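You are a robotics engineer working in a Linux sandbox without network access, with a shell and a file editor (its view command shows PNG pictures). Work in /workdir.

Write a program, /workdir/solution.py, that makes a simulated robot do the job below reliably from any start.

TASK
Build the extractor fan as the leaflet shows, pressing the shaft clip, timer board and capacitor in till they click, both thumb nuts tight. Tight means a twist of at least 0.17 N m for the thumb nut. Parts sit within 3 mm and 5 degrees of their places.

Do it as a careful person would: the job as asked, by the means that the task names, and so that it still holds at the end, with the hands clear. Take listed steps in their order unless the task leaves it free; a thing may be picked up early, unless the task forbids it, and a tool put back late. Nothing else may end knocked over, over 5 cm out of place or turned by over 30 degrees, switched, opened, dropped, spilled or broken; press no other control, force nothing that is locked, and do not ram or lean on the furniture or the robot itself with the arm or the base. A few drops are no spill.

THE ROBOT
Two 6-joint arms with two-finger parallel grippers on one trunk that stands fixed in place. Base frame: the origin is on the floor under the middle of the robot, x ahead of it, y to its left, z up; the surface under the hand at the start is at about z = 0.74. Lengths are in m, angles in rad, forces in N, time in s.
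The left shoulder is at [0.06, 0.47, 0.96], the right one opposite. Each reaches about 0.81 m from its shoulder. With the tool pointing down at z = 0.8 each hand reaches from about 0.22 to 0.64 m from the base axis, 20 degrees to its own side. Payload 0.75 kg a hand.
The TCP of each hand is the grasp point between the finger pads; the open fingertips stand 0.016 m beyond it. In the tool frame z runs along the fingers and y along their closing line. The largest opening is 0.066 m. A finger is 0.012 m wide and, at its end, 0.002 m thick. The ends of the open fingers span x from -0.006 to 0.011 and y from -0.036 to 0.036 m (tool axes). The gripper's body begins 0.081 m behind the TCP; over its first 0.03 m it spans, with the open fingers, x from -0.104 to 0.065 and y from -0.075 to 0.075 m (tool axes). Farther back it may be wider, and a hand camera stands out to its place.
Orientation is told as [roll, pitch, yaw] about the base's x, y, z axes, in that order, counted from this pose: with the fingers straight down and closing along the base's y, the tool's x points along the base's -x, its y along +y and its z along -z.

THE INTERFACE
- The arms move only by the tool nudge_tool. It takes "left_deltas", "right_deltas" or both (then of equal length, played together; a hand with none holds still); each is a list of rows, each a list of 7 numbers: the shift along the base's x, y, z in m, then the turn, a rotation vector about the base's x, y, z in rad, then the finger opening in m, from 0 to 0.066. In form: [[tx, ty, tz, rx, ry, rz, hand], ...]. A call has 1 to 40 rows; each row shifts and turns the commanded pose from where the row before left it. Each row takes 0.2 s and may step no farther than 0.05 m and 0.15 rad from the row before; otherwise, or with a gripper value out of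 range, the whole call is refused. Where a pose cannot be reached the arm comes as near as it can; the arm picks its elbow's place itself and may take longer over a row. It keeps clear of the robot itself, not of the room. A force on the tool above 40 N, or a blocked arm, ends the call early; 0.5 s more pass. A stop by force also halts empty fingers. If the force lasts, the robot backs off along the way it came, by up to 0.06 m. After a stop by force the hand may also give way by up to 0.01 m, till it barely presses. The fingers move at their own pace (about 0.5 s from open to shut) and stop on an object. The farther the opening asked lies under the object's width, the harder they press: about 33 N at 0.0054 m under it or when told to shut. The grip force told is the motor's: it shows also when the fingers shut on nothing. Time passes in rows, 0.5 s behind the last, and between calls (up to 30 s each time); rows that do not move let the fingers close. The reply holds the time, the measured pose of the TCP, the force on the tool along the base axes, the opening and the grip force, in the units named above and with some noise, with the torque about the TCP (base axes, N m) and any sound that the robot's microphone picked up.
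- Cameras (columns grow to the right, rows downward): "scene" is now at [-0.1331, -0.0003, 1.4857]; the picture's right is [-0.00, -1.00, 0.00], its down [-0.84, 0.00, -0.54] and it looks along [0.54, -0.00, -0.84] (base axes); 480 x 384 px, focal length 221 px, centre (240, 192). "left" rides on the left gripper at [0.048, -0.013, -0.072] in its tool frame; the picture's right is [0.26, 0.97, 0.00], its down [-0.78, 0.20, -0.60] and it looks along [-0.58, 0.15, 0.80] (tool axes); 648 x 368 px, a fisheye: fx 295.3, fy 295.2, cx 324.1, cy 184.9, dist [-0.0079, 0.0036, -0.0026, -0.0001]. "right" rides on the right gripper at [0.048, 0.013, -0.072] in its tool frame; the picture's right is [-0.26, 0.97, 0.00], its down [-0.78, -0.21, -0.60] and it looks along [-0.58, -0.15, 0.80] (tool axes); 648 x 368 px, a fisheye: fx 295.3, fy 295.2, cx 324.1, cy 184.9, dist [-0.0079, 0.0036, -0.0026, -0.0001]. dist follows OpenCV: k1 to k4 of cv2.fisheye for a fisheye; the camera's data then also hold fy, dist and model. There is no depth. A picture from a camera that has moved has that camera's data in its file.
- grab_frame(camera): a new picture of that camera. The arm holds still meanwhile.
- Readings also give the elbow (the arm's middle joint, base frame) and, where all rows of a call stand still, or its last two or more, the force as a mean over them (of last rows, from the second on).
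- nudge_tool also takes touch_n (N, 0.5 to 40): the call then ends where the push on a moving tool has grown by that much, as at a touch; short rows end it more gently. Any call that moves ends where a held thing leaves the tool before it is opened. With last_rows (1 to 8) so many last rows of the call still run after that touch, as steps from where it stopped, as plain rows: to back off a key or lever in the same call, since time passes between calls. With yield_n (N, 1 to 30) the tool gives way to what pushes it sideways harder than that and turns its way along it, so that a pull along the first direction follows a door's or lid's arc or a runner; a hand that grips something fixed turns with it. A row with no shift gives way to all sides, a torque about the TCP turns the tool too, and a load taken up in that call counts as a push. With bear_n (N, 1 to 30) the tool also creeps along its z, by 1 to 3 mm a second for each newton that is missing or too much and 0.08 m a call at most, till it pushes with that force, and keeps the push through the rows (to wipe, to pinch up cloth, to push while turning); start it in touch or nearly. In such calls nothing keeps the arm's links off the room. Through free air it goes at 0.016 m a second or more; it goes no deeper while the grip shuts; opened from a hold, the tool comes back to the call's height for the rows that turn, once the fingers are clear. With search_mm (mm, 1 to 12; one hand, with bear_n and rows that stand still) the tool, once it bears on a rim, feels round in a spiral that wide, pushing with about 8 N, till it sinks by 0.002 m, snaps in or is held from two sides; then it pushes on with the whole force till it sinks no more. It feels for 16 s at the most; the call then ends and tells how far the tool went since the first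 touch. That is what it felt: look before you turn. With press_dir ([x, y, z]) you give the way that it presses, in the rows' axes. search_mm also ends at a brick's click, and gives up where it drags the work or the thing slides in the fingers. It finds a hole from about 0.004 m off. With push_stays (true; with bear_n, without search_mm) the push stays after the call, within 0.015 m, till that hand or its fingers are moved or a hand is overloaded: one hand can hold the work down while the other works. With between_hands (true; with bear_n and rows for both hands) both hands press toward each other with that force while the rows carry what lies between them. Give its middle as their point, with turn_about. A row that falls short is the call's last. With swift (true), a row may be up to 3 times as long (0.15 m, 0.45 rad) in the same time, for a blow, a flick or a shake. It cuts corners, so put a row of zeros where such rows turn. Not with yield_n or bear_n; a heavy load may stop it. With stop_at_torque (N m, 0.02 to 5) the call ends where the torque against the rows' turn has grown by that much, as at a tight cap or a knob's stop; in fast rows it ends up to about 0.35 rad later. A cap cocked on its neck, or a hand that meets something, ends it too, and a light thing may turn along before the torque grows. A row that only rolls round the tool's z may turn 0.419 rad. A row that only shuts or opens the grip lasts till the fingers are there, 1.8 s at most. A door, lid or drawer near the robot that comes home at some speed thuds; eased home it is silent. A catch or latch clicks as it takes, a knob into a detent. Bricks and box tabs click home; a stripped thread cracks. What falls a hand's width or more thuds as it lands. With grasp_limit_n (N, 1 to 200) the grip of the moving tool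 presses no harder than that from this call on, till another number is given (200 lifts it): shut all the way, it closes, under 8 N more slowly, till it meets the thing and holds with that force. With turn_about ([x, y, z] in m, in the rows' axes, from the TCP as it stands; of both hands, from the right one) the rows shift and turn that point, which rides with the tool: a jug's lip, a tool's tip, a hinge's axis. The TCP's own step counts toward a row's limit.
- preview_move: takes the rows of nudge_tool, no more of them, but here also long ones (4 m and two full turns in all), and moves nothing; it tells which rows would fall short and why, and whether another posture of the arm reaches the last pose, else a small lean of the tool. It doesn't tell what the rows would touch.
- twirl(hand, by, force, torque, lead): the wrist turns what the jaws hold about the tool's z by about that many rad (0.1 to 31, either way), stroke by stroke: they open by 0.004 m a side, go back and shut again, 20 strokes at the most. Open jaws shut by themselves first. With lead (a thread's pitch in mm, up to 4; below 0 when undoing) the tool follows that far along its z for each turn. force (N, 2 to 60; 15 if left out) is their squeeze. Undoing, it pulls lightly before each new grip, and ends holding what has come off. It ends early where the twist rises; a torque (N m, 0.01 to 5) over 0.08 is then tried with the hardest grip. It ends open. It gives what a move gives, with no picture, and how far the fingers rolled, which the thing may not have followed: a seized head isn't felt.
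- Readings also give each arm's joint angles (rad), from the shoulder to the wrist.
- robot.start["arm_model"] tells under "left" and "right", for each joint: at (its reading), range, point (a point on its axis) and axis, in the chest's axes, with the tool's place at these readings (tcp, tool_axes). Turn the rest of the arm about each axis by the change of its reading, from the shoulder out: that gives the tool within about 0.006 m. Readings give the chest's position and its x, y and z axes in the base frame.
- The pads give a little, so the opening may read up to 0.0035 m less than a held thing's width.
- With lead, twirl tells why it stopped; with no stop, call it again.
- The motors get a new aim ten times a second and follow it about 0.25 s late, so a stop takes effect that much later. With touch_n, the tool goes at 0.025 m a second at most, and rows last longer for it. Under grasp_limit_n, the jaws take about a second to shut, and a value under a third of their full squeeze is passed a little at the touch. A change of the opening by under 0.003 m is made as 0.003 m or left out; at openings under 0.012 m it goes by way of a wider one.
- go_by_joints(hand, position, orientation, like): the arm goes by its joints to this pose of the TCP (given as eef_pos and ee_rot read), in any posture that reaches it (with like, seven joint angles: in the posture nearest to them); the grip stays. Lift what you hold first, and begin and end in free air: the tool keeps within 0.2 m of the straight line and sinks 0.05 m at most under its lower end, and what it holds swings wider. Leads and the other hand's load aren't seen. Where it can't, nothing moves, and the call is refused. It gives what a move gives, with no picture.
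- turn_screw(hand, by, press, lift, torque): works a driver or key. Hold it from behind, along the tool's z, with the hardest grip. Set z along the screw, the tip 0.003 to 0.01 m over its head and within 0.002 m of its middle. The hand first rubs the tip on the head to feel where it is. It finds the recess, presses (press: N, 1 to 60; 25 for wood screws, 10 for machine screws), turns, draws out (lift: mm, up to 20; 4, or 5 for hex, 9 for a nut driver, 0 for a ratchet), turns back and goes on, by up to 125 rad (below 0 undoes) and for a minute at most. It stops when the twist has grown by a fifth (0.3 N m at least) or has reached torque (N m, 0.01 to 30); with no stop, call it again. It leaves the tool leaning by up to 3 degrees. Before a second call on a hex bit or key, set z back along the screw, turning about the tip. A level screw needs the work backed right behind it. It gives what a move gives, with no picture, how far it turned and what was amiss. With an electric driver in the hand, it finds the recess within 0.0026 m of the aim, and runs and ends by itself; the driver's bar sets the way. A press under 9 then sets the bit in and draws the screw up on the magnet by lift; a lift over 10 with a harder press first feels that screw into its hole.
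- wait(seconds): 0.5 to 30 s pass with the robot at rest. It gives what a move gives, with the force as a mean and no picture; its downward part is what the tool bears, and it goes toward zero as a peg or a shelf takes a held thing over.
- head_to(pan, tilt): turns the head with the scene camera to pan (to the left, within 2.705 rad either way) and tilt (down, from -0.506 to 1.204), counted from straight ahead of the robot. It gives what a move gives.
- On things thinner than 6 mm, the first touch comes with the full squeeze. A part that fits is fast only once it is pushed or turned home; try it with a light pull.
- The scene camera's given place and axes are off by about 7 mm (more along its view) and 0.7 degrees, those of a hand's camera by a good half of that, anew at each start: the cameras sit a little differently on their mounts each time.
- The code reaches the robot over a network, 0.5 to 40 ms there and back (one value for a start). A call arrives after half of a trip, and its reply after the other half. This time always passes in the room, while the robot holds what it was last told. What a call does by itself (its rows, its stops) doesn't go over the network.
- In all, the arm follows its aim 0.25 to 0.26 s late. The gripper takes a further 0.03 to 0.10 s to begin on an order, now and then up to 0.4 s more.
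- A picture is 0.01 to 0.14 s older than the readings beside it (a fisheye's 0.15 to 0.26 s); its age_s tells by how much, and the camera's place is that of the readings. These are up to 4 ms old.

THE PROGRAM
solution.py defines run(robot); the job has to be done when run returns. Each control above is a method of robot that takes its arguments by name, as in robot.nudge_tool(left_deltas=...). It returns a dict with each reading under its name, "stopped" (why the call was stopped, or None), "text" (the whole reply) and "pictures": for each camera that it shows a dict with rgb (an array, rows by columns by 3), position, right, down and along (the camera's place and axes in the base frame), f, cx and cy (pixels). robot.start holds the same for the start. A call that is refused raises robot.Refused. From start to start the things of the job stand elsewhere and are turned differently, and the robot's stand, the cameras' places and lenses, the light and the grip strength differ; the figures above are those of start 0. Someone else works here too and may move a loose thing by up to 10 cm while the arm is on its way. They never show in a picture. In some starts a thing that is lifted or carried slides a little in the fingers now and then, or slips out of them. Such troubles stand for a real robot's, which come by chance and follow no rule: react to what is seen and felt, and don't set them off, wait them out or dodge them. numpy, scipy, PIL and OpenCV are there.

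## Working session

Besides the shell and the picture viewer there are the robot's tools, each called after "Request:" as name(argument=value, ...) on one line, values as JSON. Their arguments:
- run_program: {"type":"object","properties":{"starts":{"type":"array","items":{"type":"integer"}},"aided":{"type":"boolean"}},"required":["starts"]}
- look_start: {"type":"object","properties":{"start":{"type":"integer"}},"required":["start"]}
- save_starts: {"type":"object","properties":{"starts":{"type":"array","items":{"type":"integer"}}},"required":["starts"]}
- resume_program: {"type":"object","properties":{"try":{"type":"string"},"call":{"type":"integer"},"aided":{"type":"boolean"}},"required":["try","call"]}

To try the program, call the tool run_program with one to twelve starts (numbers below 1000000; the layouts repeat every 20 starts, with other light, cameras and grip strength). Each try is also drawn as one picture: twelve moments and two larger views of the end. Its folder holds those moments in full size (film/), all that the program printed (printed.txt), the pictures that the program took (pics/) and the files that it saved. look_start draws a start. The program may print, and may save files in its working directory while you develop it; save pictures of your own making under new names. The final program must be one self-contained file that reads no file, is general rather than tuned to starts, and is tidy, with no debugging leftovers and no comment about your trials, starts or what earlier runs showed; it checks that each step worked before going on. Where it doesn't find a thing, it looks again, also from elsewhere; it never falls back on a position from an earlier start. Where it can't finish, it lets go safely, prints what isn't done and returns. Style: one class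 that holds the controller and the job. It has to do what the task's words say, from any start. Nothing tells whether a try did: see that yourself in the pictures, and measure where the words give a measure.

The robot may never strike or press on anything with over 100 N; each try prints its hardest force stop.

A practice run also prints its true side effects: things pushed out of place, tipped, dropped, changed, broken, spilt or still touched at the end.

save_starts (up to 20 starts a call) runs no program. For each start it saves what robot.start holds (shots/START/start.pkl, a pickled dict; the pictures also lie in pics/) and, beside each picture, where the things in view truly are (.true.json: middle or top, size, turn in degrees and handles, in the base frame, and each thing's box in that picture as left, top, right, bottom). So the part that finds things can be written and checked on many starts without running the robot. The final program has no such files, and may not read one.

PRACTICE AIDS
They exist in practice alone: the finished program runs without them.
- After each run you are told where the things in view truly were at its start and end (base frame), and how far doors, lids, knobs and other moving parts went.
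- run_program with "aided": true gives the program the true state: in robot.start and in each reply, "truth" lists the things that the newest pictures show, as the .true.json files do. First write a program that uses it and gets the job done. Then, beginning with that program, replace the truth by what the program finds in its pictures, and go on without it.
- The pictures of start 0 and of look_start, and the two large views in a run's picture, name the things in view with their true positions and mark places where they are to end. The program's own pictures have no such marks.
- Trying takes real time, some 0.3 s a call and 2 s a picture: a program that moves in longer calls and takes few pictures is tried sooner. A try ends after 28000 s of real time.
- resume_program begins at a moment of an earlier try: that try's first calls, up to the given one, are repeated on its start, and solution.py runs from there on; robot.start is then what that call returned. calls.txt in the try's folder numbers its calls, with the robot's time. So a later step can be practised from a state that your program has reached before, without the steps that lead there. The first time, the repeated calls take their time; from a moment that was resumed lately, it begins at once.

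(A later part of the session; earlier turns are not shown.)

```bash
cd /workdir && ls && wc -l src/*.py dev/*.py
```

```text
build.py
cal12.pkl
cal16.pkl
cal17.pkl
cams1.pkl
cams2.pkl
core.py
dev
ds.py
dv.py
hfit.py
lay.py
layouts.pkl
lib0.py
pfit.py
pics
runs
shots
show.py
solution.py
src
start0
t1.py
t10.py
t11.py
t12.py
t13.py
t14.py
t15.py
t16.py
t17.py
t18.py
t19.py
t2.py
t20.py
t21.py
t22.py
t23.py
t24.py
t25.py
t26.py
t27.py
t28.py
t3.py
t4.py
t5.py
t6.py
t7.py
t8.py
t9.py
trk0.py
truth.py
vis0.py
  216 src/a_geom.py
  168 src/b_shapes.py
  177 src/c_fit.py
   96 src/cc_parts.py
  261 src/d_robot.py
   90 src/dd_survey.py
  250 src/e_handle.py
   30 dev/base0.py
   37 dev/e1.py
   24 dev/e2.py
    6 dev/e3.py
   18 dev/e4.py
   27 dev/e5.py
   25 dev/e6.py
   10 dev/e7.py
   80 dev/hooks.py
   32 dev/kin.py
 1547 total
```

```bash
cd /workdir && cat src/a_geom.py src/b_shapes.py
```

```text
"""Builds the extractor fan. All lengths are in mm and all poses are 4x4 matrices in the base frame."""
from functools import cache

import cv2
import numpy as np
from scipy.optimize import least_squares
from scipy.sparse.csgraph import dijkstra
from scipy.spatial import ConvexHull
from scipy.spatial.transform import Rotation

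TABLE = 740.0
HANDS = ("left", "right")
OTHER = {"left": "right", "right": "left"}
SHOULDER = {"left": np.array([60.0, 470.0]), "right": np.array([60.0, -470.0])}
SHOULDER_HEIGHT, UPPER_ARM, ELBOW_OFFSET, FOREARM, HAND_LENGTH, REACH = 960.0, 305.8, 0.196, 300.0, 199.8, 598.0
TOOL_DOWN = np.diag([-1.0, 1.0, -1.0, 1.0])
JOINTS = [0, 1, 3, 4, 5, 6]
STIFFNESS = np.array([200.0, 200.0, 260.0, 55.0, 55.0, 55.0]) * 1000
OPEN = 66.0
TIP = 16.0
inv = np.linalg.inv
norm = np.linalg.norm


# ---------------------------------------------------------------- geometry

def pose(shift=(0, 0, 0), turn=(0, 0, 0)):
    """The pose that turns by a rotation vector and then shifts."""
    matrix = np.eye(4)
    matrix[:3, :3] = cv2.Rodrigues(np.array(turn, float))[0]
    matrix[:3, 3] = shift
    return matrix


def flat(x, y, yaw=0.0, z=TABLE):
    return pose((x, y, z), (0, 0, yaw))


def raised(matrix, height):
    return pose((0, 0, height)) @ matrix


def turn_of(matrix):
    return Rotation.from_matrix(matrix[:3, :3]).as_rotvec()


def twist_of(matrix):
    return np.r_[matrix[:3, 3], turn_of(matrix)]


def yaw_of(matrix):
    return np.arctan2(matrix[1, 0], matrix[0, 0])


def tilt_of(matrix):
    return np.arccos(np.clip(matrix[2, 2], -1, 1))


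def apply(matrix, points):
    return np.asarray(points, float) @ matrix[:3, :3].T + matrix[:3, 3]


def wrap(angle):
    return (angle + np.pi) % (2 * np.pi) - np.pi


def between(first, second, share):
    """The pose a share of the way from the first to the second."""
    matrix = pose(turn=share * turn_of(second @ inv(first))) @ first
    matrix[:3, 3] = first[:3, 3] + share * (second[:3, 3] - first[:3, 3])
    return matrix


def straight(start, end, pace):
    """Poses along a straight line, no more than pace apart."""
    count = int(max(norm(end[:3, 3] - start[:3, 3]) / pace, norm(turn_of(end @ inv(start))) / 0.1)) + 1
    return [between(start, end, (i + 1) / count) for i in range(count)]


def lean_of(tool):
    return np.arccos(np.clip(-tool[..., 2, 2], -1, 1))


def heading_of(tool):
    return np.arctan2(-tool[0, 1], tool[1, 1])


def tool_at(point, heading, lean=0.0):
    """A tool pose whose camera looks toward heading and whose fingers lean that way."""
    return pose(point, (0, 0, heading)) @ pose(turn=(0, -lean, 0)) @ TOOL_DOWN


def bearing(hand, point):
    away = np.asarray(point)[:2] - SHOULDER[hand]
    return np.arctan2(away[1], away[0])


def span(hand, point):
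    return norm(np.asarray(point)[:2] - SHOULDER[hand])


def postures(hand, tools):
    """The elbow-up joint angles for many tool poses, and how far the wrist is then from the shoulder."""
    side = 1 if hand == "left" else -1
    x, y, z = (tools[:, :3, 3] - HAND_LENGTH * tools[:, :3, 2] - np.r_[SHOULDER[hand], SHOULDER_HEIGHT]).T
    swing, slope, far = np.arctan2(y, x), np.arctan2(np.hypot(x, y), z), norm([x, y, z], axis=0)
    upper, lower = (np.arccos(np.clip((a * a + far * far - b * b) / (2 * a * far), -1, 1))
                    for a, b in ((UPPER_ARM, FOREARM), (FOREARM, UPPER_ARM)))
    forearm = Rotation.from_euler("ZY", np.c_[swing, slope + lower]).as_matrix()
    wrist = forearm.transpose(0, 2, 1) @ tools[:, :3, :3]
    return np.c_[-side * swing, slope - upper - ELBOW_OFFSET, upper + lower + ELBOW_OFFSET,
                 -side * np.arctan2(wrist[:, 1, 2], wrist[:, 0, 2]), np.arccos(wrist[:, 2, 2].clip(-1, 1)),
                 -side * np.arctan2(wrist[:, 2, 1], -wrist[:, 2, 0])], far


def strain(hand, tools):
    """How awkward tool poses are for an arm; infinite where it can't take them safely."""
    joints, far = postures(hand, tools)
    swing, shoulder, elbow, roll, pitch, spin = joints.T
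    fine = (far < REACH) & (np.abs(swing) < 1.9) & (shoulder > -0.7) & (shoulder < 1.17) & (elbow < 2.6) \
        & (np.abs(roll) < 1.3) & (pitch > 0.25) & (pitch < 2.08) & (np.abs(spin) < 2.9)
    cost = ((far - 570).clip(0) / 28) ** 2 + 0.03 * spin ** 2 + 2 * (np.abs(spin) - 2.4).clip(0) + 0.3 * roll ** 2 \
        + 2 * (0.6 - pitch).clip(0)
    return np.where(fine, cost, np.inf)


def within_reach(hand, tool):
    """The pose, drawn toward the shoulder if the arm is too short for it."""
    away = tool[:3, 3] - HAND_LENGTH * tool[:3, 2] - np.r_[SHOULDER[hand], SHOULDER_HEIGHT]
    excess = norm(away[:2]) - np.sqrt((REACH - 1) ** 2 - away[2] ** 2)
    return pose(np.r_[-max(excess, 0) * away[:2] / norm(away[:2]), 0]) @ tool


def circle(radius, z=0.0, centre=(0, 0), count=16, start=0.0, end=360.0):
    angle = np.radians(start + (np.arange(count) + 0.5) / count * (end - start))
    return np.c_[centre[0] + radius * np.cos(angle), centre[1] + radius * np.sin(angle), np.full(count, z)]


def corners(xs, ys, zs):
    return np.array([(x, y, z) for x in xs for y in ys for z in zs], float)


def solid(*points):
    """The convex hull of the points: its bounding planes and its corners."""
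    hull = ConvexHull(np.vstack(points))
    return np.unique(np.round(hull.equations, 5), axis=0), hull.points[hull.vertices]


def box(xs, ys, zs):
    return solid(corners(xs, ys, zs))


def drum(radius, low, high, centre=(0, 0)):
    return solid(circle(radius, low, centre, 20), circle(radius, high, centre, 20))


def tube(inner, outer, low, high, centre=(0, 0), start=0, end=360):
    return [solid(*[circle(r, z, centre, 2, a - 7.5, a + 22.5) for r in (inner, outer) for z in (low, high)])
            for a in range(start, end, 15)]


def hidden(points, eye, solids, margin=-0.4):
    """Which points have one of the solids between them and the eye."""
    covered = np.zeros(len(points), bool)
    for planes, _ in solids:
        here = points @ planes[:, :3].T + planes[:, 3] - margin
        slope = (eye - points) @ planes[:, :3].T + 1e-9
        cross = -here / slope
        enter = np.where(slope < 0, cross, 0).max(1).clip(0)
        leave = np.where(slope > 0, cross, 1).min(1).clip(None, 1)
        covered |= enter < leave
    return covered


# ---------------------------------------------------------------- pictures

def project(lens, points):
    """Pixels of points given in the axes of a fisheye camera."""
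    fx, fy, cx, cy, k1, k2, k3, k4 = lens
    radius = np.hypot(points[..., 0], points[..., 1]) + 1e-9
    angle = np.arctan2(radius, points[..., 2])
    square = angle * angle
    scale = angle * (1 + square * (k1 + square * (k2 + square * (k3 + square * k4)))) / radius
    return np.stack([fx * scale * points[..., 0] + cx, fy * scale * points[..., 1] + cy], -1)


def rays(lens, pixels):
    fx, fy, cx, cy, k1, k2, k3, k4 = lens
    x, y = (pixels[..., 0] - cx) / fx, (pixels[..., 1] - cy) / fy
    bent = angle = np.hypot(x, y) + 1e-9
    for _ in range(4):
        square = angle * angle
        angle = bent / (1 + square * (k1 + square * (k2 + square * (k3 + square * k4))))
    return np.stack([np.sin(angle) * x / bent, np.sin(angle) * y / bent, np.cos(angle)], -1)


def sample(image, pixels):
    count = pixels.size // 2
    grid = np.zeros((count + -count % 1024, 2), np.float32)
    grid[:count] = pixels.reshape(-1, 2)
    values = cv2.remap(image, grid.reshape(-1, 1024, 2), None, cv2.INTER_LINEAR, borderMode=cv2.BORDER_REPLICATE)
    return values.reshape((-1,) + image.shape[2:])[:count].reshape(pixels.shape[:-1] + image.shape[2:])


def in_frame(lens, pixels, border=4):
    u, v = pixels[..., 0], pixels[..., 1]
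    inside = (u > border) & (u < 647 - border) & (v > border) & (v < 367 - border)
    return inside & (np.hypot(u - lens[2], v - lens[3]) < 316 - border)


def features(rgb):
    """Brightness and two colour contrasts; edges are looked for in these."""
    red, green, blue = cv2.split(np.sqrt(rgb.astype(np.float32) + 6) * 22)
    colour = cv2.GaussianBlur(cv2.merge([red - blue, green - (red + blue) / 2]), (0, 0), 0.7)
    return np.dstack([(red + green + blue) / 3, colour * 1.2])


# ---------------------------------------------------------------- models of the parts
# An edge is a row: point, tangent, a vector across it, kind. A BAR is a bright strip and a SLOT a dark one,
# that vector being the half width. A STEP is a change of any sort. The other kinds tell how the picture
# changes along the vector: it gets brighter, darker, or takes on a colour.
BAR, SLOT, STEP, RISE, FALL, RED, GREEN, BLUE, ORANGE = range(9)
CONTRAST = np.array([(1, 0, 0), (-1, 0, 0), (0, 0, 0), (1, 0, 0), (-1, 0, 0),
                     (0, 0.3, -1), (0, -0.3, 1), (0, -1, 0), (0, 1, 0.5)])
UP = np.array([0.0, 0.0, 1.0])


def line(start, end, across=UP, kind=STEP, pitch=3.0):
    start, end = np.array(start, float), np.array(end, float)
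    count = max(2, int(norm(end - start) / pitch))
    points = start + np.outer((np.arange(count) + 0.5) / count, end - start)
    return np.c_[points, np.tile(np.r_[(end - start) / norm(end - start), across, kind], (count, 1))]


def arc(radius, z, across=-1.0, kind=STEP, centre=(0, 0), count=48, start=0, end=360):
    out = circle(1, 0, (0, 0), count, start, end)
    points = circle(radius, z, centre, count, start, end)
    return np.c_[points, -out[:, 1], out[:, 0], out[:, 2], out * across, np.full(count, kind)]


def frame(x, y, z, across=-1.0, kind=STEP, pitch=3.0):
    return np.vstack([line((3 - x, s * y, z), (x - 3, s * y, z), (0, s * across, 0), kind, pitch) for s in (-1, 1)]
                     + [line((s * x, 3 - y, z), (s * x, y - 3, z), (s * across, 0, 0), kind, pitch) for s in (-1, 1)])


def creases(edges, face):
    """Edges between a face and the side that their vector points away from; they count where they are an outline."""
    return np.c_[edges, np.tile(face, (len(edges), 1))]


def plate(border, face, kind, pitch=1.5):
    """The creases of a flat plate; face is half its thickness and the border runs clockwise about it."""
    face, rows = np.array(face, float), []
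    for start, end in border:
        inward = np.cross(np.subtract(end, start), face)
        for side in (-face, face):
            rows.append(creases(line(start + side, end + side, inward / norm(inward), kind, pitch), side / norm(side)))
    return np.vstack(rows)


def model(edges=(), solids=(), drums=(), outlines=()):
    """A shape: its edges, what hides them, upright drums (radius, low, high, kind) and creases."""
    outlines = list(outlines)
    for radius, low, high, kind in drums:
        count = int(np.clip(4 * radius, 12, 64))
        outlines += [creases(arc(radius, z, -1, kind, count=count), face) for z, face in ((low, -UP), (high, UP))]
    return {"edges": np.vstack([np.zeros((0, 10)), *edges]), "solids": list(solids), "drums": list(drums),
            "creases": np.vstack([np.zeros((0, 13)), *outlines])}


def outline(shape, eye):
    """The edges of a shape together with its outline as it looks from the eye."""
    rows = shape["creases"].copy()
    sight = eye - rows[:, :3]
    rim = ((sight * rows[:, 6:9]).sum(1) < 0) != ((sight * rows[:, 10:]).sum(1) > 0)
    rows[:, 6:9] -= rows[:, 10:]
    edges = [shape["edges"], rows[rim, :10]]
    for radius, low, high, kind in shape["drums"]:
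        if norm(eye[:2]) > 1.1 * radius:
            for side in (-1, 1):
                angle = np.arctan2(eye[1], eye[0]) + side * np.arccos(radius / norm(eye[:2]))
                out = np.array([np.cos(angle), np.sin(angle), 0])
                edges.append(line(radius * out + (low + 1) * UP, radius * out + (high - 1) * UP, -out, kind, 1.5))
    return np.vstack(edges)


AXIS = (-22.0, 0.0)
SOCKET = (60.0, 26.0)
STUDS = ((75.0, 60.0), (-75.0, -60.0))

RIM = [frame(88.75, 73.75, 52, 1.25, BAR), arc(55.7, 56.3, 1.1, BAR, AXIS, 80, -178, 88),
       line((-74.3, 3, 50.3), (-74.3, 70, 50.3), (1.25, 0, 0), BAR),
       line((-23.5, 60, 50.3), (-23.5, 70, 50.3), (1.25, 0, 0), BAR),
       line((-69, 98.1, 43.3), (-28, 98.1, 43.3), (0, -1, 0), RISE),
       line((-72, 78, 43.3), (-72, 95, 43.3), (1, 0, 0), RISE),
       line((-25.1, 78, 43.3), (-25.1, 95, 43.3), (-1, 0, 0), RISE),
       *[arc(5.5, 69.6, -1, RISE, stud, 12) for stud in STUDS]]
FITTINGS = [arc(51.5, 51, 1.5, BAR, AXIS, 40, -178, 88), arc(25, 11.4, 1.1, BAR, AXIS, 40),
            arc(14.7, 20.3, 1, BAR, SOCKET, 24), line((65.6, -8, 18.8), (65.6, -58, 18.8), (1, 0, 0), RISE),
            line((52, -8, 5), (52, -58, 5), (-1, 0, 0), RISE), line((54, -4.1, 18.8), (65, -4.1, 18.8), (0, 1, 0), RISE)]
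WALLS = [*[box((-90, 90), (s * 72.5, s * 75), (0, 52)) for s in (-1, 1)],
         *[box((s * 87.5, s * 90), (-75, 75), (0, 52)) for s in (-1, 1)],
         *tube(53.7, 57, 0, 56.3, AXIS, -180, 90), *tube(50.5, 54, 0, 50.5, AXIS, -180, 90),
         box((-75.6, -73), (0, 73), (0, 50.3)), box((-24.8, -22.2), (52, 73), (0, 50.3)),
         *[drum(5.5, 0, 69.6, stud) for stud in STUDS], *[drum(3, 69, 84, stud) for stud in STUDS],
         box((-72, -25), (75, 98), (0, 43.3))]
SLOTS = [(a, b, 9.5 * row) for a, b in ((-62, -24.3), (-20, 20), (24.3, 62)) for row in range(-6, 7)
         if a != -20 or abs(row) > 2]
FLAP_BORDER = [((22.7, 0, 2), (22.7, 0, 44)), ((22.7, 0, 44.5), (17.5, 0, 44.5)), ((15.7, 0, 46), (13.4, 0, 58)),
               ((9, 0, 62), (-9, 0, 62)), ((-13.4, 0, 58), (-15.7, 0, 46)), ((-17.5, 0, 44.5), (-22.7, 0, 44.5)),
               ((-22.7, 0, 44), (-22.7, 0, 2))]
BOARD_BORDER = [((0, -25, 1), (0, -25, 58)), ((0, -25, 58), (0, 25, 58)), ((0, 25, 58), (0, 25, 1))]

SHAPES = {
    "housing": model(RIM + FITTINGS, WALLS),
    "mount": model([arc(19, 0, 1, FALL), arc(19, 17.3, 1, RISE, count=24)], tube(19, 23, 0, 17.3), [(23, 0, 17.3, FALL)]),
    "motor": model([arc(18, 20.4), arc(7, 21.3, -1, ORANGE, count=24)], [drum(18, 0, 20.4), drum(3, 0, 46)],
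                   [(2.9, 23, 45.8, STEP)]),
    "impeller": model([arc(38.2, 21, -1, STEP, count=64), arc(35.5, 21, 1, RISE), arc(8, 16, -1, RISE, count=24),
                       arc(3.1, 16, 1, RISE, count=12)], [drum(8, 0, 16), *tube(31, 37, 0, 20), drum(38, 0, 2)],
                      [(38.2, 0, 21, BLUE)]),
    "clip": model([], [drum(7.4, 0, 12)], [(7.4, 0, 11.7, RED)]),
    "capacitor": model([arc(11, 54, 1, RISE, count=32)], [drum(12.5, 0, 54)], [(12.7, 0, 54, STEP)]),
    "ring": model([arc(53.2, 2.4, count=64), arc(24.95, 14, 1.2, BAR), arc(23.75, 0)],
                  [*tube(23.8, 26.1, 0, 14), *tube(24, 53, 0, 2.4)]),
    "filter": model([arc(26.5, 14, -1, RISE, count=64)], [drum(29, 0, 14)], [(29, 0, 14, FALL)]),
    "nut": model([arc(12.2, 14, -1, RISE), arc(2.4, 14, 1, RISE, count=12)], [drum(12, 0, 14)]),
    "flap": model([], [box((-22.7, 22.7), (-1.5, 1.5), (0, 44.5)), box((-13, 13), (-1.5, 1.5), (0, 62))],
                  outlines=[plate(FLAP_BORDER, (0, 1.5, 0), ORANGE)]),
    "board": model([], [box((-0.8, 0.8), (-25, 25), (0, 58)), box((0, 12), (-21, -3), (18, 30)),
                        box((0, 8), (4, 20), (18, 36))], outlines=[plate(BOARD_BORDER, (0.8, 0, 0), GREEN)]),
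    "cover": model([frame(92.8, 77.8, 26.3, -1, RISE, 4), *[arc(2.8, 26.3, 1, RISE, stud, 10) for stud in STUDS],
                    *[line((a + 2, y, 26.3), (b - 2, y, 26.3), (0, 1.8, 0), SLOT, 8) for a, b, y in SLOTS],
                    *[line((x, y - 1, 26.3), (x, y + 1, 26.3), (side, 0, 0), RISE)
                      for a, b, y in SLOTS for x, side in ((a, -1), (b, 1))]],
                   [box((-93, 93), (-78, 78), (0, 26.3)), drum(17.2, 0, 41)]),
    "holder": model([frame(40, 45, 10)], [box((-40, 40), (-45, 45), (0, 10)), box((-19, 19), (-30, -15), (0, 24)),
                                          box((-19, 19), (15, 32), (0, 24))]),
}

FINGER = [np.vstack([corners((-3, 7), (0, 1.5), (16,)), corners((-27, 17), (3, 22), (-36,))]),
          np.vstack([corners((-27, 17), (3, 22), (-33,)), corners((-35, 26), (4, 25), (-44, -70))])]


FINGER_SKIN = np.array([(x, y, z) for z in range(16, -72, -4) for y in np.linspace(0, min(2.5 + 0.37 * (16 - z), 26), 3)
                        for x in np.linspace(max(-4 - 0.45 * (16 - z), -36), min(8 + 0.25 * (16 - z), 27), 5)])
HAND_SKIN = np.vstack([corners(np.linspace(-104, 65, 12), np.linspace(-75, 75, 11), (-81,)),
                       corners(np.linspace(-104, 65, 12), (-75, 75), (-96, -111)),
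                       corners((-110, 65), np.linspace(-75, 75, 11), (-96, -111)), corners((45, 60), (-25, 0, 25), (-68,)),
                       *[circle(50, z) for z in range(-130, -260, -25)]])


def fingers(width):
    return [solid((piece + (0, width / 2, 0)) * (1, side, 1)) for piece in FINGER for side in (-1, 1)]


def finger_skin(width):
    return np.vstack([(FINGER_SKIN + (0, width / 2, 0)) * (1, side, 1) for side in (-1, 1)])


# ---------------------------------------------------------------- the room as a map of heights

CELL = 2.0


def relief(things):
    """Heights over a grid on the table, from pairs of a place and solids."""
    heights = np.full((1000, 500), TABLE, np.float32)
    for points in sorted((apply(place, s[1]) for place, solids in things for s in solids), key=lambda p: p[:, 2].max()):
        cells = np.round((points[:, :2] + (0, 1000)) / CELL * 16).astype(np.int32)
        cv2.fillConvexPoly(heights, cv2.convexHull(cells), float(points[:, 2].max()), shift=4)
    return heights


def widened(heights, margin):
    size = 2 * int(round(margin / CELL)) + 1
    return cv2.dilate(heights, cv2.getStructuringElement(cv2.MORPH_ELLIPSE if size < 12 else cv2.MORPH_RECT, (size, size)))


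def headroom(heights, points):
    """How far the lowest of the points is above the map."""
    cells = np.round((points[..., :2] + (0, 1000)) / CELL).astype(int)
    return (points[..., 2] - heights[cells[..., 1].clip(0, 999), cells[..., 0].clip(0, 499)]).min(-1)
```

```bash
cd /workdir && cat src/c_fit.py src/cc_parts.py
```

```text
# ---------------------------------------------------------------- fitting a model to a picture

def visible_edges(view, shape, place, blockers):
    """The edges of a shape at a place that the camera can see, in the base frame."""
    eye = view["camera"][:3, 3]
    own_eye = apply(inv(place), eye)
    edges = outline(shape, own_eye)
    edges = edges[~hidden(edges[:, :3], own_eye, shape["solids"])]
    points = apply(place, edges[:, :3])
    free = in_frame(view["lens"], project(view["lens"], apply(inv(view["camera"]), points)))
    for where, solids, margin in [(view["tool"], view["fingers"], 0.8), *[(w, s, 0.3) for w, s in blockers]]:
        free &= ~hidden(apply(inv(where), points), apply(inv(where), eye), solids, margin)
    turn = place[:3, :3].T
    return np.c_[points, edges[:, 3:6] @ turn, edges[:, 6:9] @ turn, edges[:, 9]][free]


def edge_pixels(view, edges):
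    """Where edges lie in the picture: pixel, tangent, normal and half width."""
    local = inv(view["camera"])
    centre, ahead, aside = (project(view["lens"], apply(local, edges[:, :3] + shift))
                            for shift in (0, edges[:, 3:6] * 0.5, edges[:, 6:9]))
    tangent = (ahead - centre) / (norm(ahead - centre, axis=1)[:, None] + 1e-9)
    normal = np.c_[-tangent[:, 1], tangent[:, 0]]
    half = ((aside - centre) * normal).sum(1)
    normal *= np.where(half < 0, -1, 1)[:, None]
    return centre, tangent, normal, np.where(edges[:, 9] <= SLOT, np.abs(half).clip(1), 0)


def find_edges(view, edges, reach):
    """The strongest fitting edge near each model edge: its pixel, normal, offset and weight."""
    centre, tangent, normal, half = edge_pixels(view, edges)
    offsets = np.arange(-reach, reach + 0.01, 0.5)

    def slope(shift):
        spots = centre[:, None] + (offsets + shift[:, None])[..., None] * normal[:, None]
        return sum(sample(view["features"], spots + (along * tangent + 0.7 * normal)[:, None])
                   - sample(view["features"], spots + (along * tangent - 0.7 * normal)[:, None])
                   for along in (-1.3, 0, 1.3)) / 3

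    kind = edges[:, 9:].astype(int)
    change = slope(-half) - (slope(half) * (kind <= SLOT)[..., None] if (kind <= SLOT).any() else 0)
    strength = np.where(kind == STEP, norm(change, axis=2), (change * CONTRAST[kind]).sum(2))
    peaks = (strength[:, 1:-1] >= strength[:, :-2]) & (strength[:, 1:-1] >= strength[:, 2:])
    merit = peaks * np.sqrt(strength[:, 1:-1].clip(0)) * np.exp(-0.7 * (offsets[1:-1] / reach) ** 2)
    best, each = merit.argmax(1) + 1, np.arange(len(edges))
    before, top, after = (strength[each, best + k] for k in (-1, 0, 1))
    offset = offsets[best] + 0.25 * np.clip((before - after) / (before - 2 * top + after - 1e-9), -2, 2)
    weight = np.clip((top - 3) / 12, 0, 1) * (merit.max(1) > 0)
    return centre + normal * offset[:, None], normal, offset, weight


def shifted(place, axes, change):
    return axes @ pose(change[:3], change[3:]) @ inv(axes) @ place


def refine(view, shape, prior, sigma, axes, blockers, change, reaches):
    """Gauss-Newton steps on a change of the prior place, given in axes and held back by sigma."""
    local = inv(view["camera"])
    information, found, count = np.zeros((6, 6)), 0.0, 0
    for reach in reaches:
        place = shifted(prior, axes, change)
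        edges = visible_edges(view, shape, place, blockers)
        count = len(edges)
        if count < 8:
            break
        target, normal, _, weight = find_edges(view, edges, reach)
        own = apply(inv(place), edges[:, :3])

        def across(trial):
            return (project(view["lens"], apply(local @ shifted(prior, axes, trial), own)) * normal).sum(1)

        goal, start, first = (target * normal).sum(1), across(change), change
        steps = np.array([1e-2] * 3 + [1e-4] * 3)
        jacobian = np.stack([(across(change + d) - start) / s for d, s in zip(np.diag(steps), steps)], 1)
        for scale in (0.5, 0.3, 0.2, 0.2):
            miss = goal - start - jacobian @ (change - first)
            trust = weight / (1 + (miss / (scale * reach)) ** 2) ** 2 * (4 / reach ** 2)
            information = jacobian.T @ (jacobian * trust[:, None])
            change = change + np.linalg.solve(information + np.diag(sigma ** -2.0),
                                              jacobian.T @ (trust * miss) - change / sigma ** 2)
        found = (weight * np.exp(-(miss / 0.8) ** 2)).sum()
    return {"place": shifted(prior, axes, change), "change": change, "information": information,
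            "found": found, "match": found / max(count, 20)}


def guesses(view, shape, prior, sigma, axes, blockers, tries):
    """Promising changes of the prior place, from a random search on a blurred picture."""
    edges = visible_edges(view, shape, prior, blockers)
    if len(edges) < 8:
        return []
    edges = edges[::1 + len(edges) // 160]
    _, _, normal, half = edge_pixels(view, edges)
    own, local = apply(inv(axes), edges[:, :3]), inv(view["camera"]) @ axes
    kind, random = edges[:, 9].astype(int), np.random.default_rng(0)

    def scores(changes, blur):
        image = cv2.GaussianBlur(view["features"], (0, 0), blur)
        moved = own @ Rotation.from_rotvec(changes[:, 3:]).as_matrix().transpose(0, 2, 1) + changes[:, None, :3]
        pixels = project(view["lens"], apply(local, moved))
        step = normal * (half + 1.6 * blur)[:, None]
        low, middle, high = (sample(image, pixels + k * step) for k in (-1, 0, 1))
        ridge, slope = (((change * CONTRAST[kind]).sum(2)) for change in (2 * middle - low - high, high - low))
        strength = np.where(kind <= SLOT, ridge - np.abs(slope) / 2, np.where(kind == STEP, norm(high - low, axis=2), slope) / 2)
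        return (np.tanh(strength.clip(0) / 20) * in_frame(view["lens"], pixels)).mean(1) \
            - 0.004 * ((changes / sigma) ** 2).sum(1)

    changes = random.normal(size=(tries, 6)) * sigma
    changes = changes[np.argsort(-scores(changes, 2.5))[:12]]
    for spread, blur in ((0.3, 2.5), (0.2, 2.0), (0.12, 1.6), (0.07, 1.2)):
        near = changes[:, None] + random.normal(size=(12, tries // 30, 6)) * sigma * spread
        near[:, 0] = changes
        merit = scores(near.reshape(-1, 6), blur).reshape(12, -1)
        changes = near[np.arange(12), merit.argmax(1)]
    return list(changes[np.argsort(-merit.max(1))[:4]])


def fit(view, shape, prior, sigma, axes=None, blockers=(), tries=0):
    """The place near the prior where the shape matches the picture best.

    sigma tells how far it may be shifted (mm) and turned (degrees) along and about the given axes."""
    sigma = np.r_[sigma[:3], np.radians(sigma[3:])]
    axes = prior if axes is None else axes
    starts = [np.zeros(6)] + (guesses(view, shape, prior, sigma, axes, blockers, tries) if tries else [])
    fits = [refine(view, shape, prior, sigma, axes, blockers, start, (6, 4, 2.5, 2)) for start in starts]
    return max(fits, key=lambda f: f["found"] - 0.3 * ((f["change"] / sigma) ** 2).sum())


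# ---------------------------------------------------------------- searching pictures by colour

def silhouette(view, points):
    """The pixels that the hull of these points covers."""
    mask = np.zeros(view["rgb"].shape[:2], np.uint8)
    pixels = project(view["lens"], apply(inv(view["camera"]), points))
    return cv2.fillConvexPoly(mask, cv2.convexHull(np.round(pixels).astype(np.int32)), 1) > 0


def tints(view):
    """Warmth, greenness and brightness of each pixel against the table's, and which pixels show the room."""
    red, green, blue = cv2.split(np.log(cv2.GaussianBlur(view["rgb"].astype(np.float32), (0, 0), 0.8) + 8))
    colours = np.dstack([red - blue, green - (red + blue) / 2, (red + green + blue) / 3])
    shown = in_frame(view["lens"], np.dstack(np.mgrid[:368, :648][::-1]), 6)
    for half in np.split(finger_skin(view["width"]), 2):
        for z in range(16, -70, -8):
            shown &= ~silhouette(view, apply(view["tool"], half[np.abs(half[:, 2] - z + 4) < 9] * (1.15, 1, 1)))
    pixels = project(view["lens"], apply(inv(view["camera"]), corners(range(200, 720, 10), range(-400, 650, 10), (TABLE,))))
    table = sample(colours, pixels[sample(shown.astype(np.float32), pixels) > 0.9])
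    return colours - np.median(table[table[:, 0] >= np.median(table[:, 0])], 0), shown


def likeness(colours, colour):
    return np.exp(-(((colours - np.float32(colour)) / np.float32([0.33, 0.13, 0.8])) ** 2).sum(-1))


def likely_spots(views, masks, colour, filled, free, height, count=8):
    """The spots on the table where the pictures most look like a patch of this colour and size."""
    step = 6 if filled > 60 else 3 if filled > 12 else 2
    grid = np.mgrid[100:900:step, -620:860:step, 1:2].transpose(1, 2, 3, 0)[:, :, 0] * (1, 1, TABLE + height)
    radius = norm(np.mgrid[-free - 12:free + 13:step, -free - 12:free + 13:step], axis=0)
    kernels = [(radius <= filled).astype(np.float32), ((radius >= free) & (radius <= free + 12)).astype(np.float32)]
    like, seen = np.zeros((2,) + grid.shape[:2], np.float32)
    for view, mask in zip(views, masks):
        x, y, z = view["camera"][:3, 3]
        near = np.hypot(grid[:, :1, 0] - x, grid[:1, :, 1] - y) < 1.4 * (z - TABLE)
        values = sample(np.dstack([likeness(view["tints"], colour) * mask, mask]),
                        project(view["lens"], apply(inv(view["camera"]), grid[near])))
        like[near] += values[:, 0]
        seen[near] += values[:, 1]
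    inside, around = (cv2.filter2D(like, -1, k) / (cv2.filter2D(seen, -1, k) + 0.2 * k.sum()) for k in kernels)
    merit = (inside - around) * (grid[..., 0] > 190) * (grid[..., 0] < 790)
    spots = []
    while len(spots) < count and merit.max() > 0.06:
        spot = grid.reshape(-1, 3)[merit.argmax()]
        spots.append((spot, merit.max()))
        merit[norm(grid - spot, axis=2) < max(filled, 20)] = 0
    return spots



# ---------------------------------------------------------------- how the parts are held and where they go
# Per part: the width between the fingers, the height of the fingertips on it, the squeeze (N), and in how many
# turns about its axis it is the same.
HANDLING = {"housing": (4, 40, 200, 1), "mount": (4, 10, 15, 24), "flap": (3, 48, 200, 1), "motor": (6, 25, 200, 24),
            "impeller": (16, 5, 200, 24), "clip": (15, 2.5, 200, 24), "capacitor": (25, 36, 200, 24),
            "board": (1.6, 43, 200, 1), "ring": (52, 4.5, 20, 24), "filter": (58, 4, 20, 24),
            "cover": (34.5, 28.5, 200, 2), "nut": (24, 3, 200, 24)}
# Per part: where it sits in the housing, and how far above that it first meets its seat.
SEATS = {"mount": ((*AXIS, 3), 9), "flap": ((-48.9, 64.1, 3), 48), "motor": ((*AXIS, 3), 18),
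         "impeller": ((*AXIS, 25), 24), "clip": ((*AXIS, 41), 8), "capacitor": ((*SOCKET, 3), 18),
         "board": ((60, -34, 6), 13), "ring": ((*AXIS, 50.7), 6), "filter": ((*AXIS, 53), 12),
         "cover": ((0, 0, 46), 15), "nut 1": ((*STUDS[0], 72.5), 12), "nut 2": ((*STUDS[1], 72.5), 12)}
# Per part, in the order in which they are looked for: its colour against the table's (warmth, greenness,
# brightness), a radius that it fills, one that it leaves free, and the height at which that holds.
LOOKS = {"housing": ((-0.53, -0.04, 0.4), 70, 125, 30), "cover": ((-0.53, -0.04, 0.6), 72, 122, 22),
         "board": ((-0.5, 0.23, 0), 10, 32, 50), "flap": ((0.35, 0.16, 0.15), 10, 32, 45),
         "ring": ((-0.6, -0.05, 0.3), 50, 57, 3), "impeller": ((-1.2, -0.03, 0.1), 34, 44, 12),
         "filter": ((-0.55, -0.04, 0.5), 25, 33, 12), "capacitor": ((-0.55, -0.05, 0.65), 15, 33, 15),
         "mount": ((-0.4, -0.05, -0.55), 23, 29, 10), "clip": ((0.4, -0.42, 0), 6, 12, 7),
         "nut": ((-0.55, -0.04, 0.6), 10, 17, 10), "motor": ((-0.42, -0.05, 0.1), 17, 24, 16)}
PARTS = (*list(LOOKS)[:-2], "nut 1", "nut 2", "motor")
# For parts whose outline is the same both ways round: the half turn, and points on the face that is marked.
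MARKS = {"capacitor": (pose((0, 0, 54), (np.pi, 0, 0)), circle(5, 54, count=8), UP),
         "board": (pose(turn=(0, 0, np.pi)), corners((1,), (-16, -12, -8, 8, 12, 16), (21, 25, 29)), np.array([1.0, 0, 0]))}
RELAY_COST = 1.5
SURVEY = ((290, 100, -0.3), (440, 170, -0.2), (540, 280, 0.15), (440, 380, -0.3), (440, 560, -0.3), (290, 500, -0.3))
SIDES = ((0, 0.1), (0, 0.5), (0.7, 0.45), (0.9, 0), (1.9, 0), (-0.7, 0.45), (-0.9, 0), (-1.9, 0))
LYING = pose((0, 0, 12.5), (0, np.pi / 2, 0)) @ pose((0, 0, -27))
PLATFORM = [box((0, 183), (-620, 620), (0, 98))]
LEAFLET = [box((x, x + 20), (-700, 500), (0, 2 * (x - 750))) for x in range(770, 900, 20)]


def kind_of(name):
    return name.split()[0]


@cache
def footprint(name):
    """Points on a part's outside, close enough together to check it against the map."""
    points = np.vstack([corner for _, corner in SHAPES[kind_of(name)]["solids"]])
    low, high = points.min(0), points.max(0)
    grid = corners(*[np.linspace(a, b, int((b - a) / 10) + 2) for a, b in zip(low[:2], high[:2])], (low[2], high[2]))
    if name != "holder" and HANDLING[kind_of(name)][3] > 2:
        grid = np.vstack([grid[norm(grid[:, :2], axis=1) < high[0]], circle(high[0], low[2], count=24),
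                          circle(high[0], high[2], count=24)])
    return grid


@cache
def grasps(name):
    """The tool poses, in a part's own frame, by which it can be held."""
    kind = kind_of(name)
    tips = HANDLING[kind][1]

    def pinch(point, heading, lean):
        lift = 7 * np.cos(lean) + 5.5 * abs(np.sin(lean))
        return tool_at(np.add(point, (0, 0, lift)), heading, lean) @ pose((0 if kind == "nut" else -2, 0, -9))

    if kind == "housing":
        return [pinch((AXIS[0] + 54 * np.cos(a), 54 * np.sin(a), tips), a + side, lean) for a in (-0.3, 0, 0.3)
                for side in (-np.pi / 2, np.pi / 2) for lean in (0, 0.2, 0.4, 0.6)]
    if kind in ("flap", "board"):
        along = 0 if kind == "flap" else np.pi / 2
        return [pinch((0, 0, tips), along + flip, lean) for flip in (0, np.pi) for lean in (-0.4, -0.2, 0, 0.2, 0.4, 0.6)]
    if kind == "capacitor":
        return [pinch((0, 0, tips), 0, 0)] + [tool_at((0, 0, 30), 0, lean) @ pose((-2, 0, -10))
                                              for lean in np.radians((-125, -110, -90, -70, -55, -45, -35, 45, 55, 70, 90, 110, 125))]
    if kind == "mount":
        return [pinch((0, 21, tips), 0, lean) for lean in (0, 0.2, 0.4, 0.6, 0.8)]
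    headings = np.arange(12) * np.pi / 12 if kind == "cover" else (0,)
    return [pinch((0, 0, tips), heading, lean) for heading in headings for lean in (0, 0.2, 0.4, 0.6, 0.8)]


def equivalents(name, place):
    count = HANDLING[kind_of(name)][3]
    return np.array([place @ pose(turn=(0, 0, 2 * np.pi * i / count)) for i in range(count)])


def rests(name, x, y):
    """The ways in which a part can lie at a spot on the table."""
    turns = np.arange(12) * np.pi / 6
    if name == "capacitor":
        return [flat(x, y)] + [flat(x, y, yaw) @ LYING for yaw in turns]
    if name in ("cover", "housing"):
        return [flat(x, y, yaw) for yaw in turns[:6 if name == "cover" else 12]]
    return [] if name in ("flap", "board") else [flat(x, y)]



def stances(name, x, y):
    """The ways in which a part may be found at a spot."""
    if name in ("flap", "board"):
        return [flat(x, y, yaw, TABLE + 10) for yaw in np.arange(6) * np.pi / 6]
    return rests(name, x, y)[:7] if name == "capacitor" else rests(name, x, y)
```

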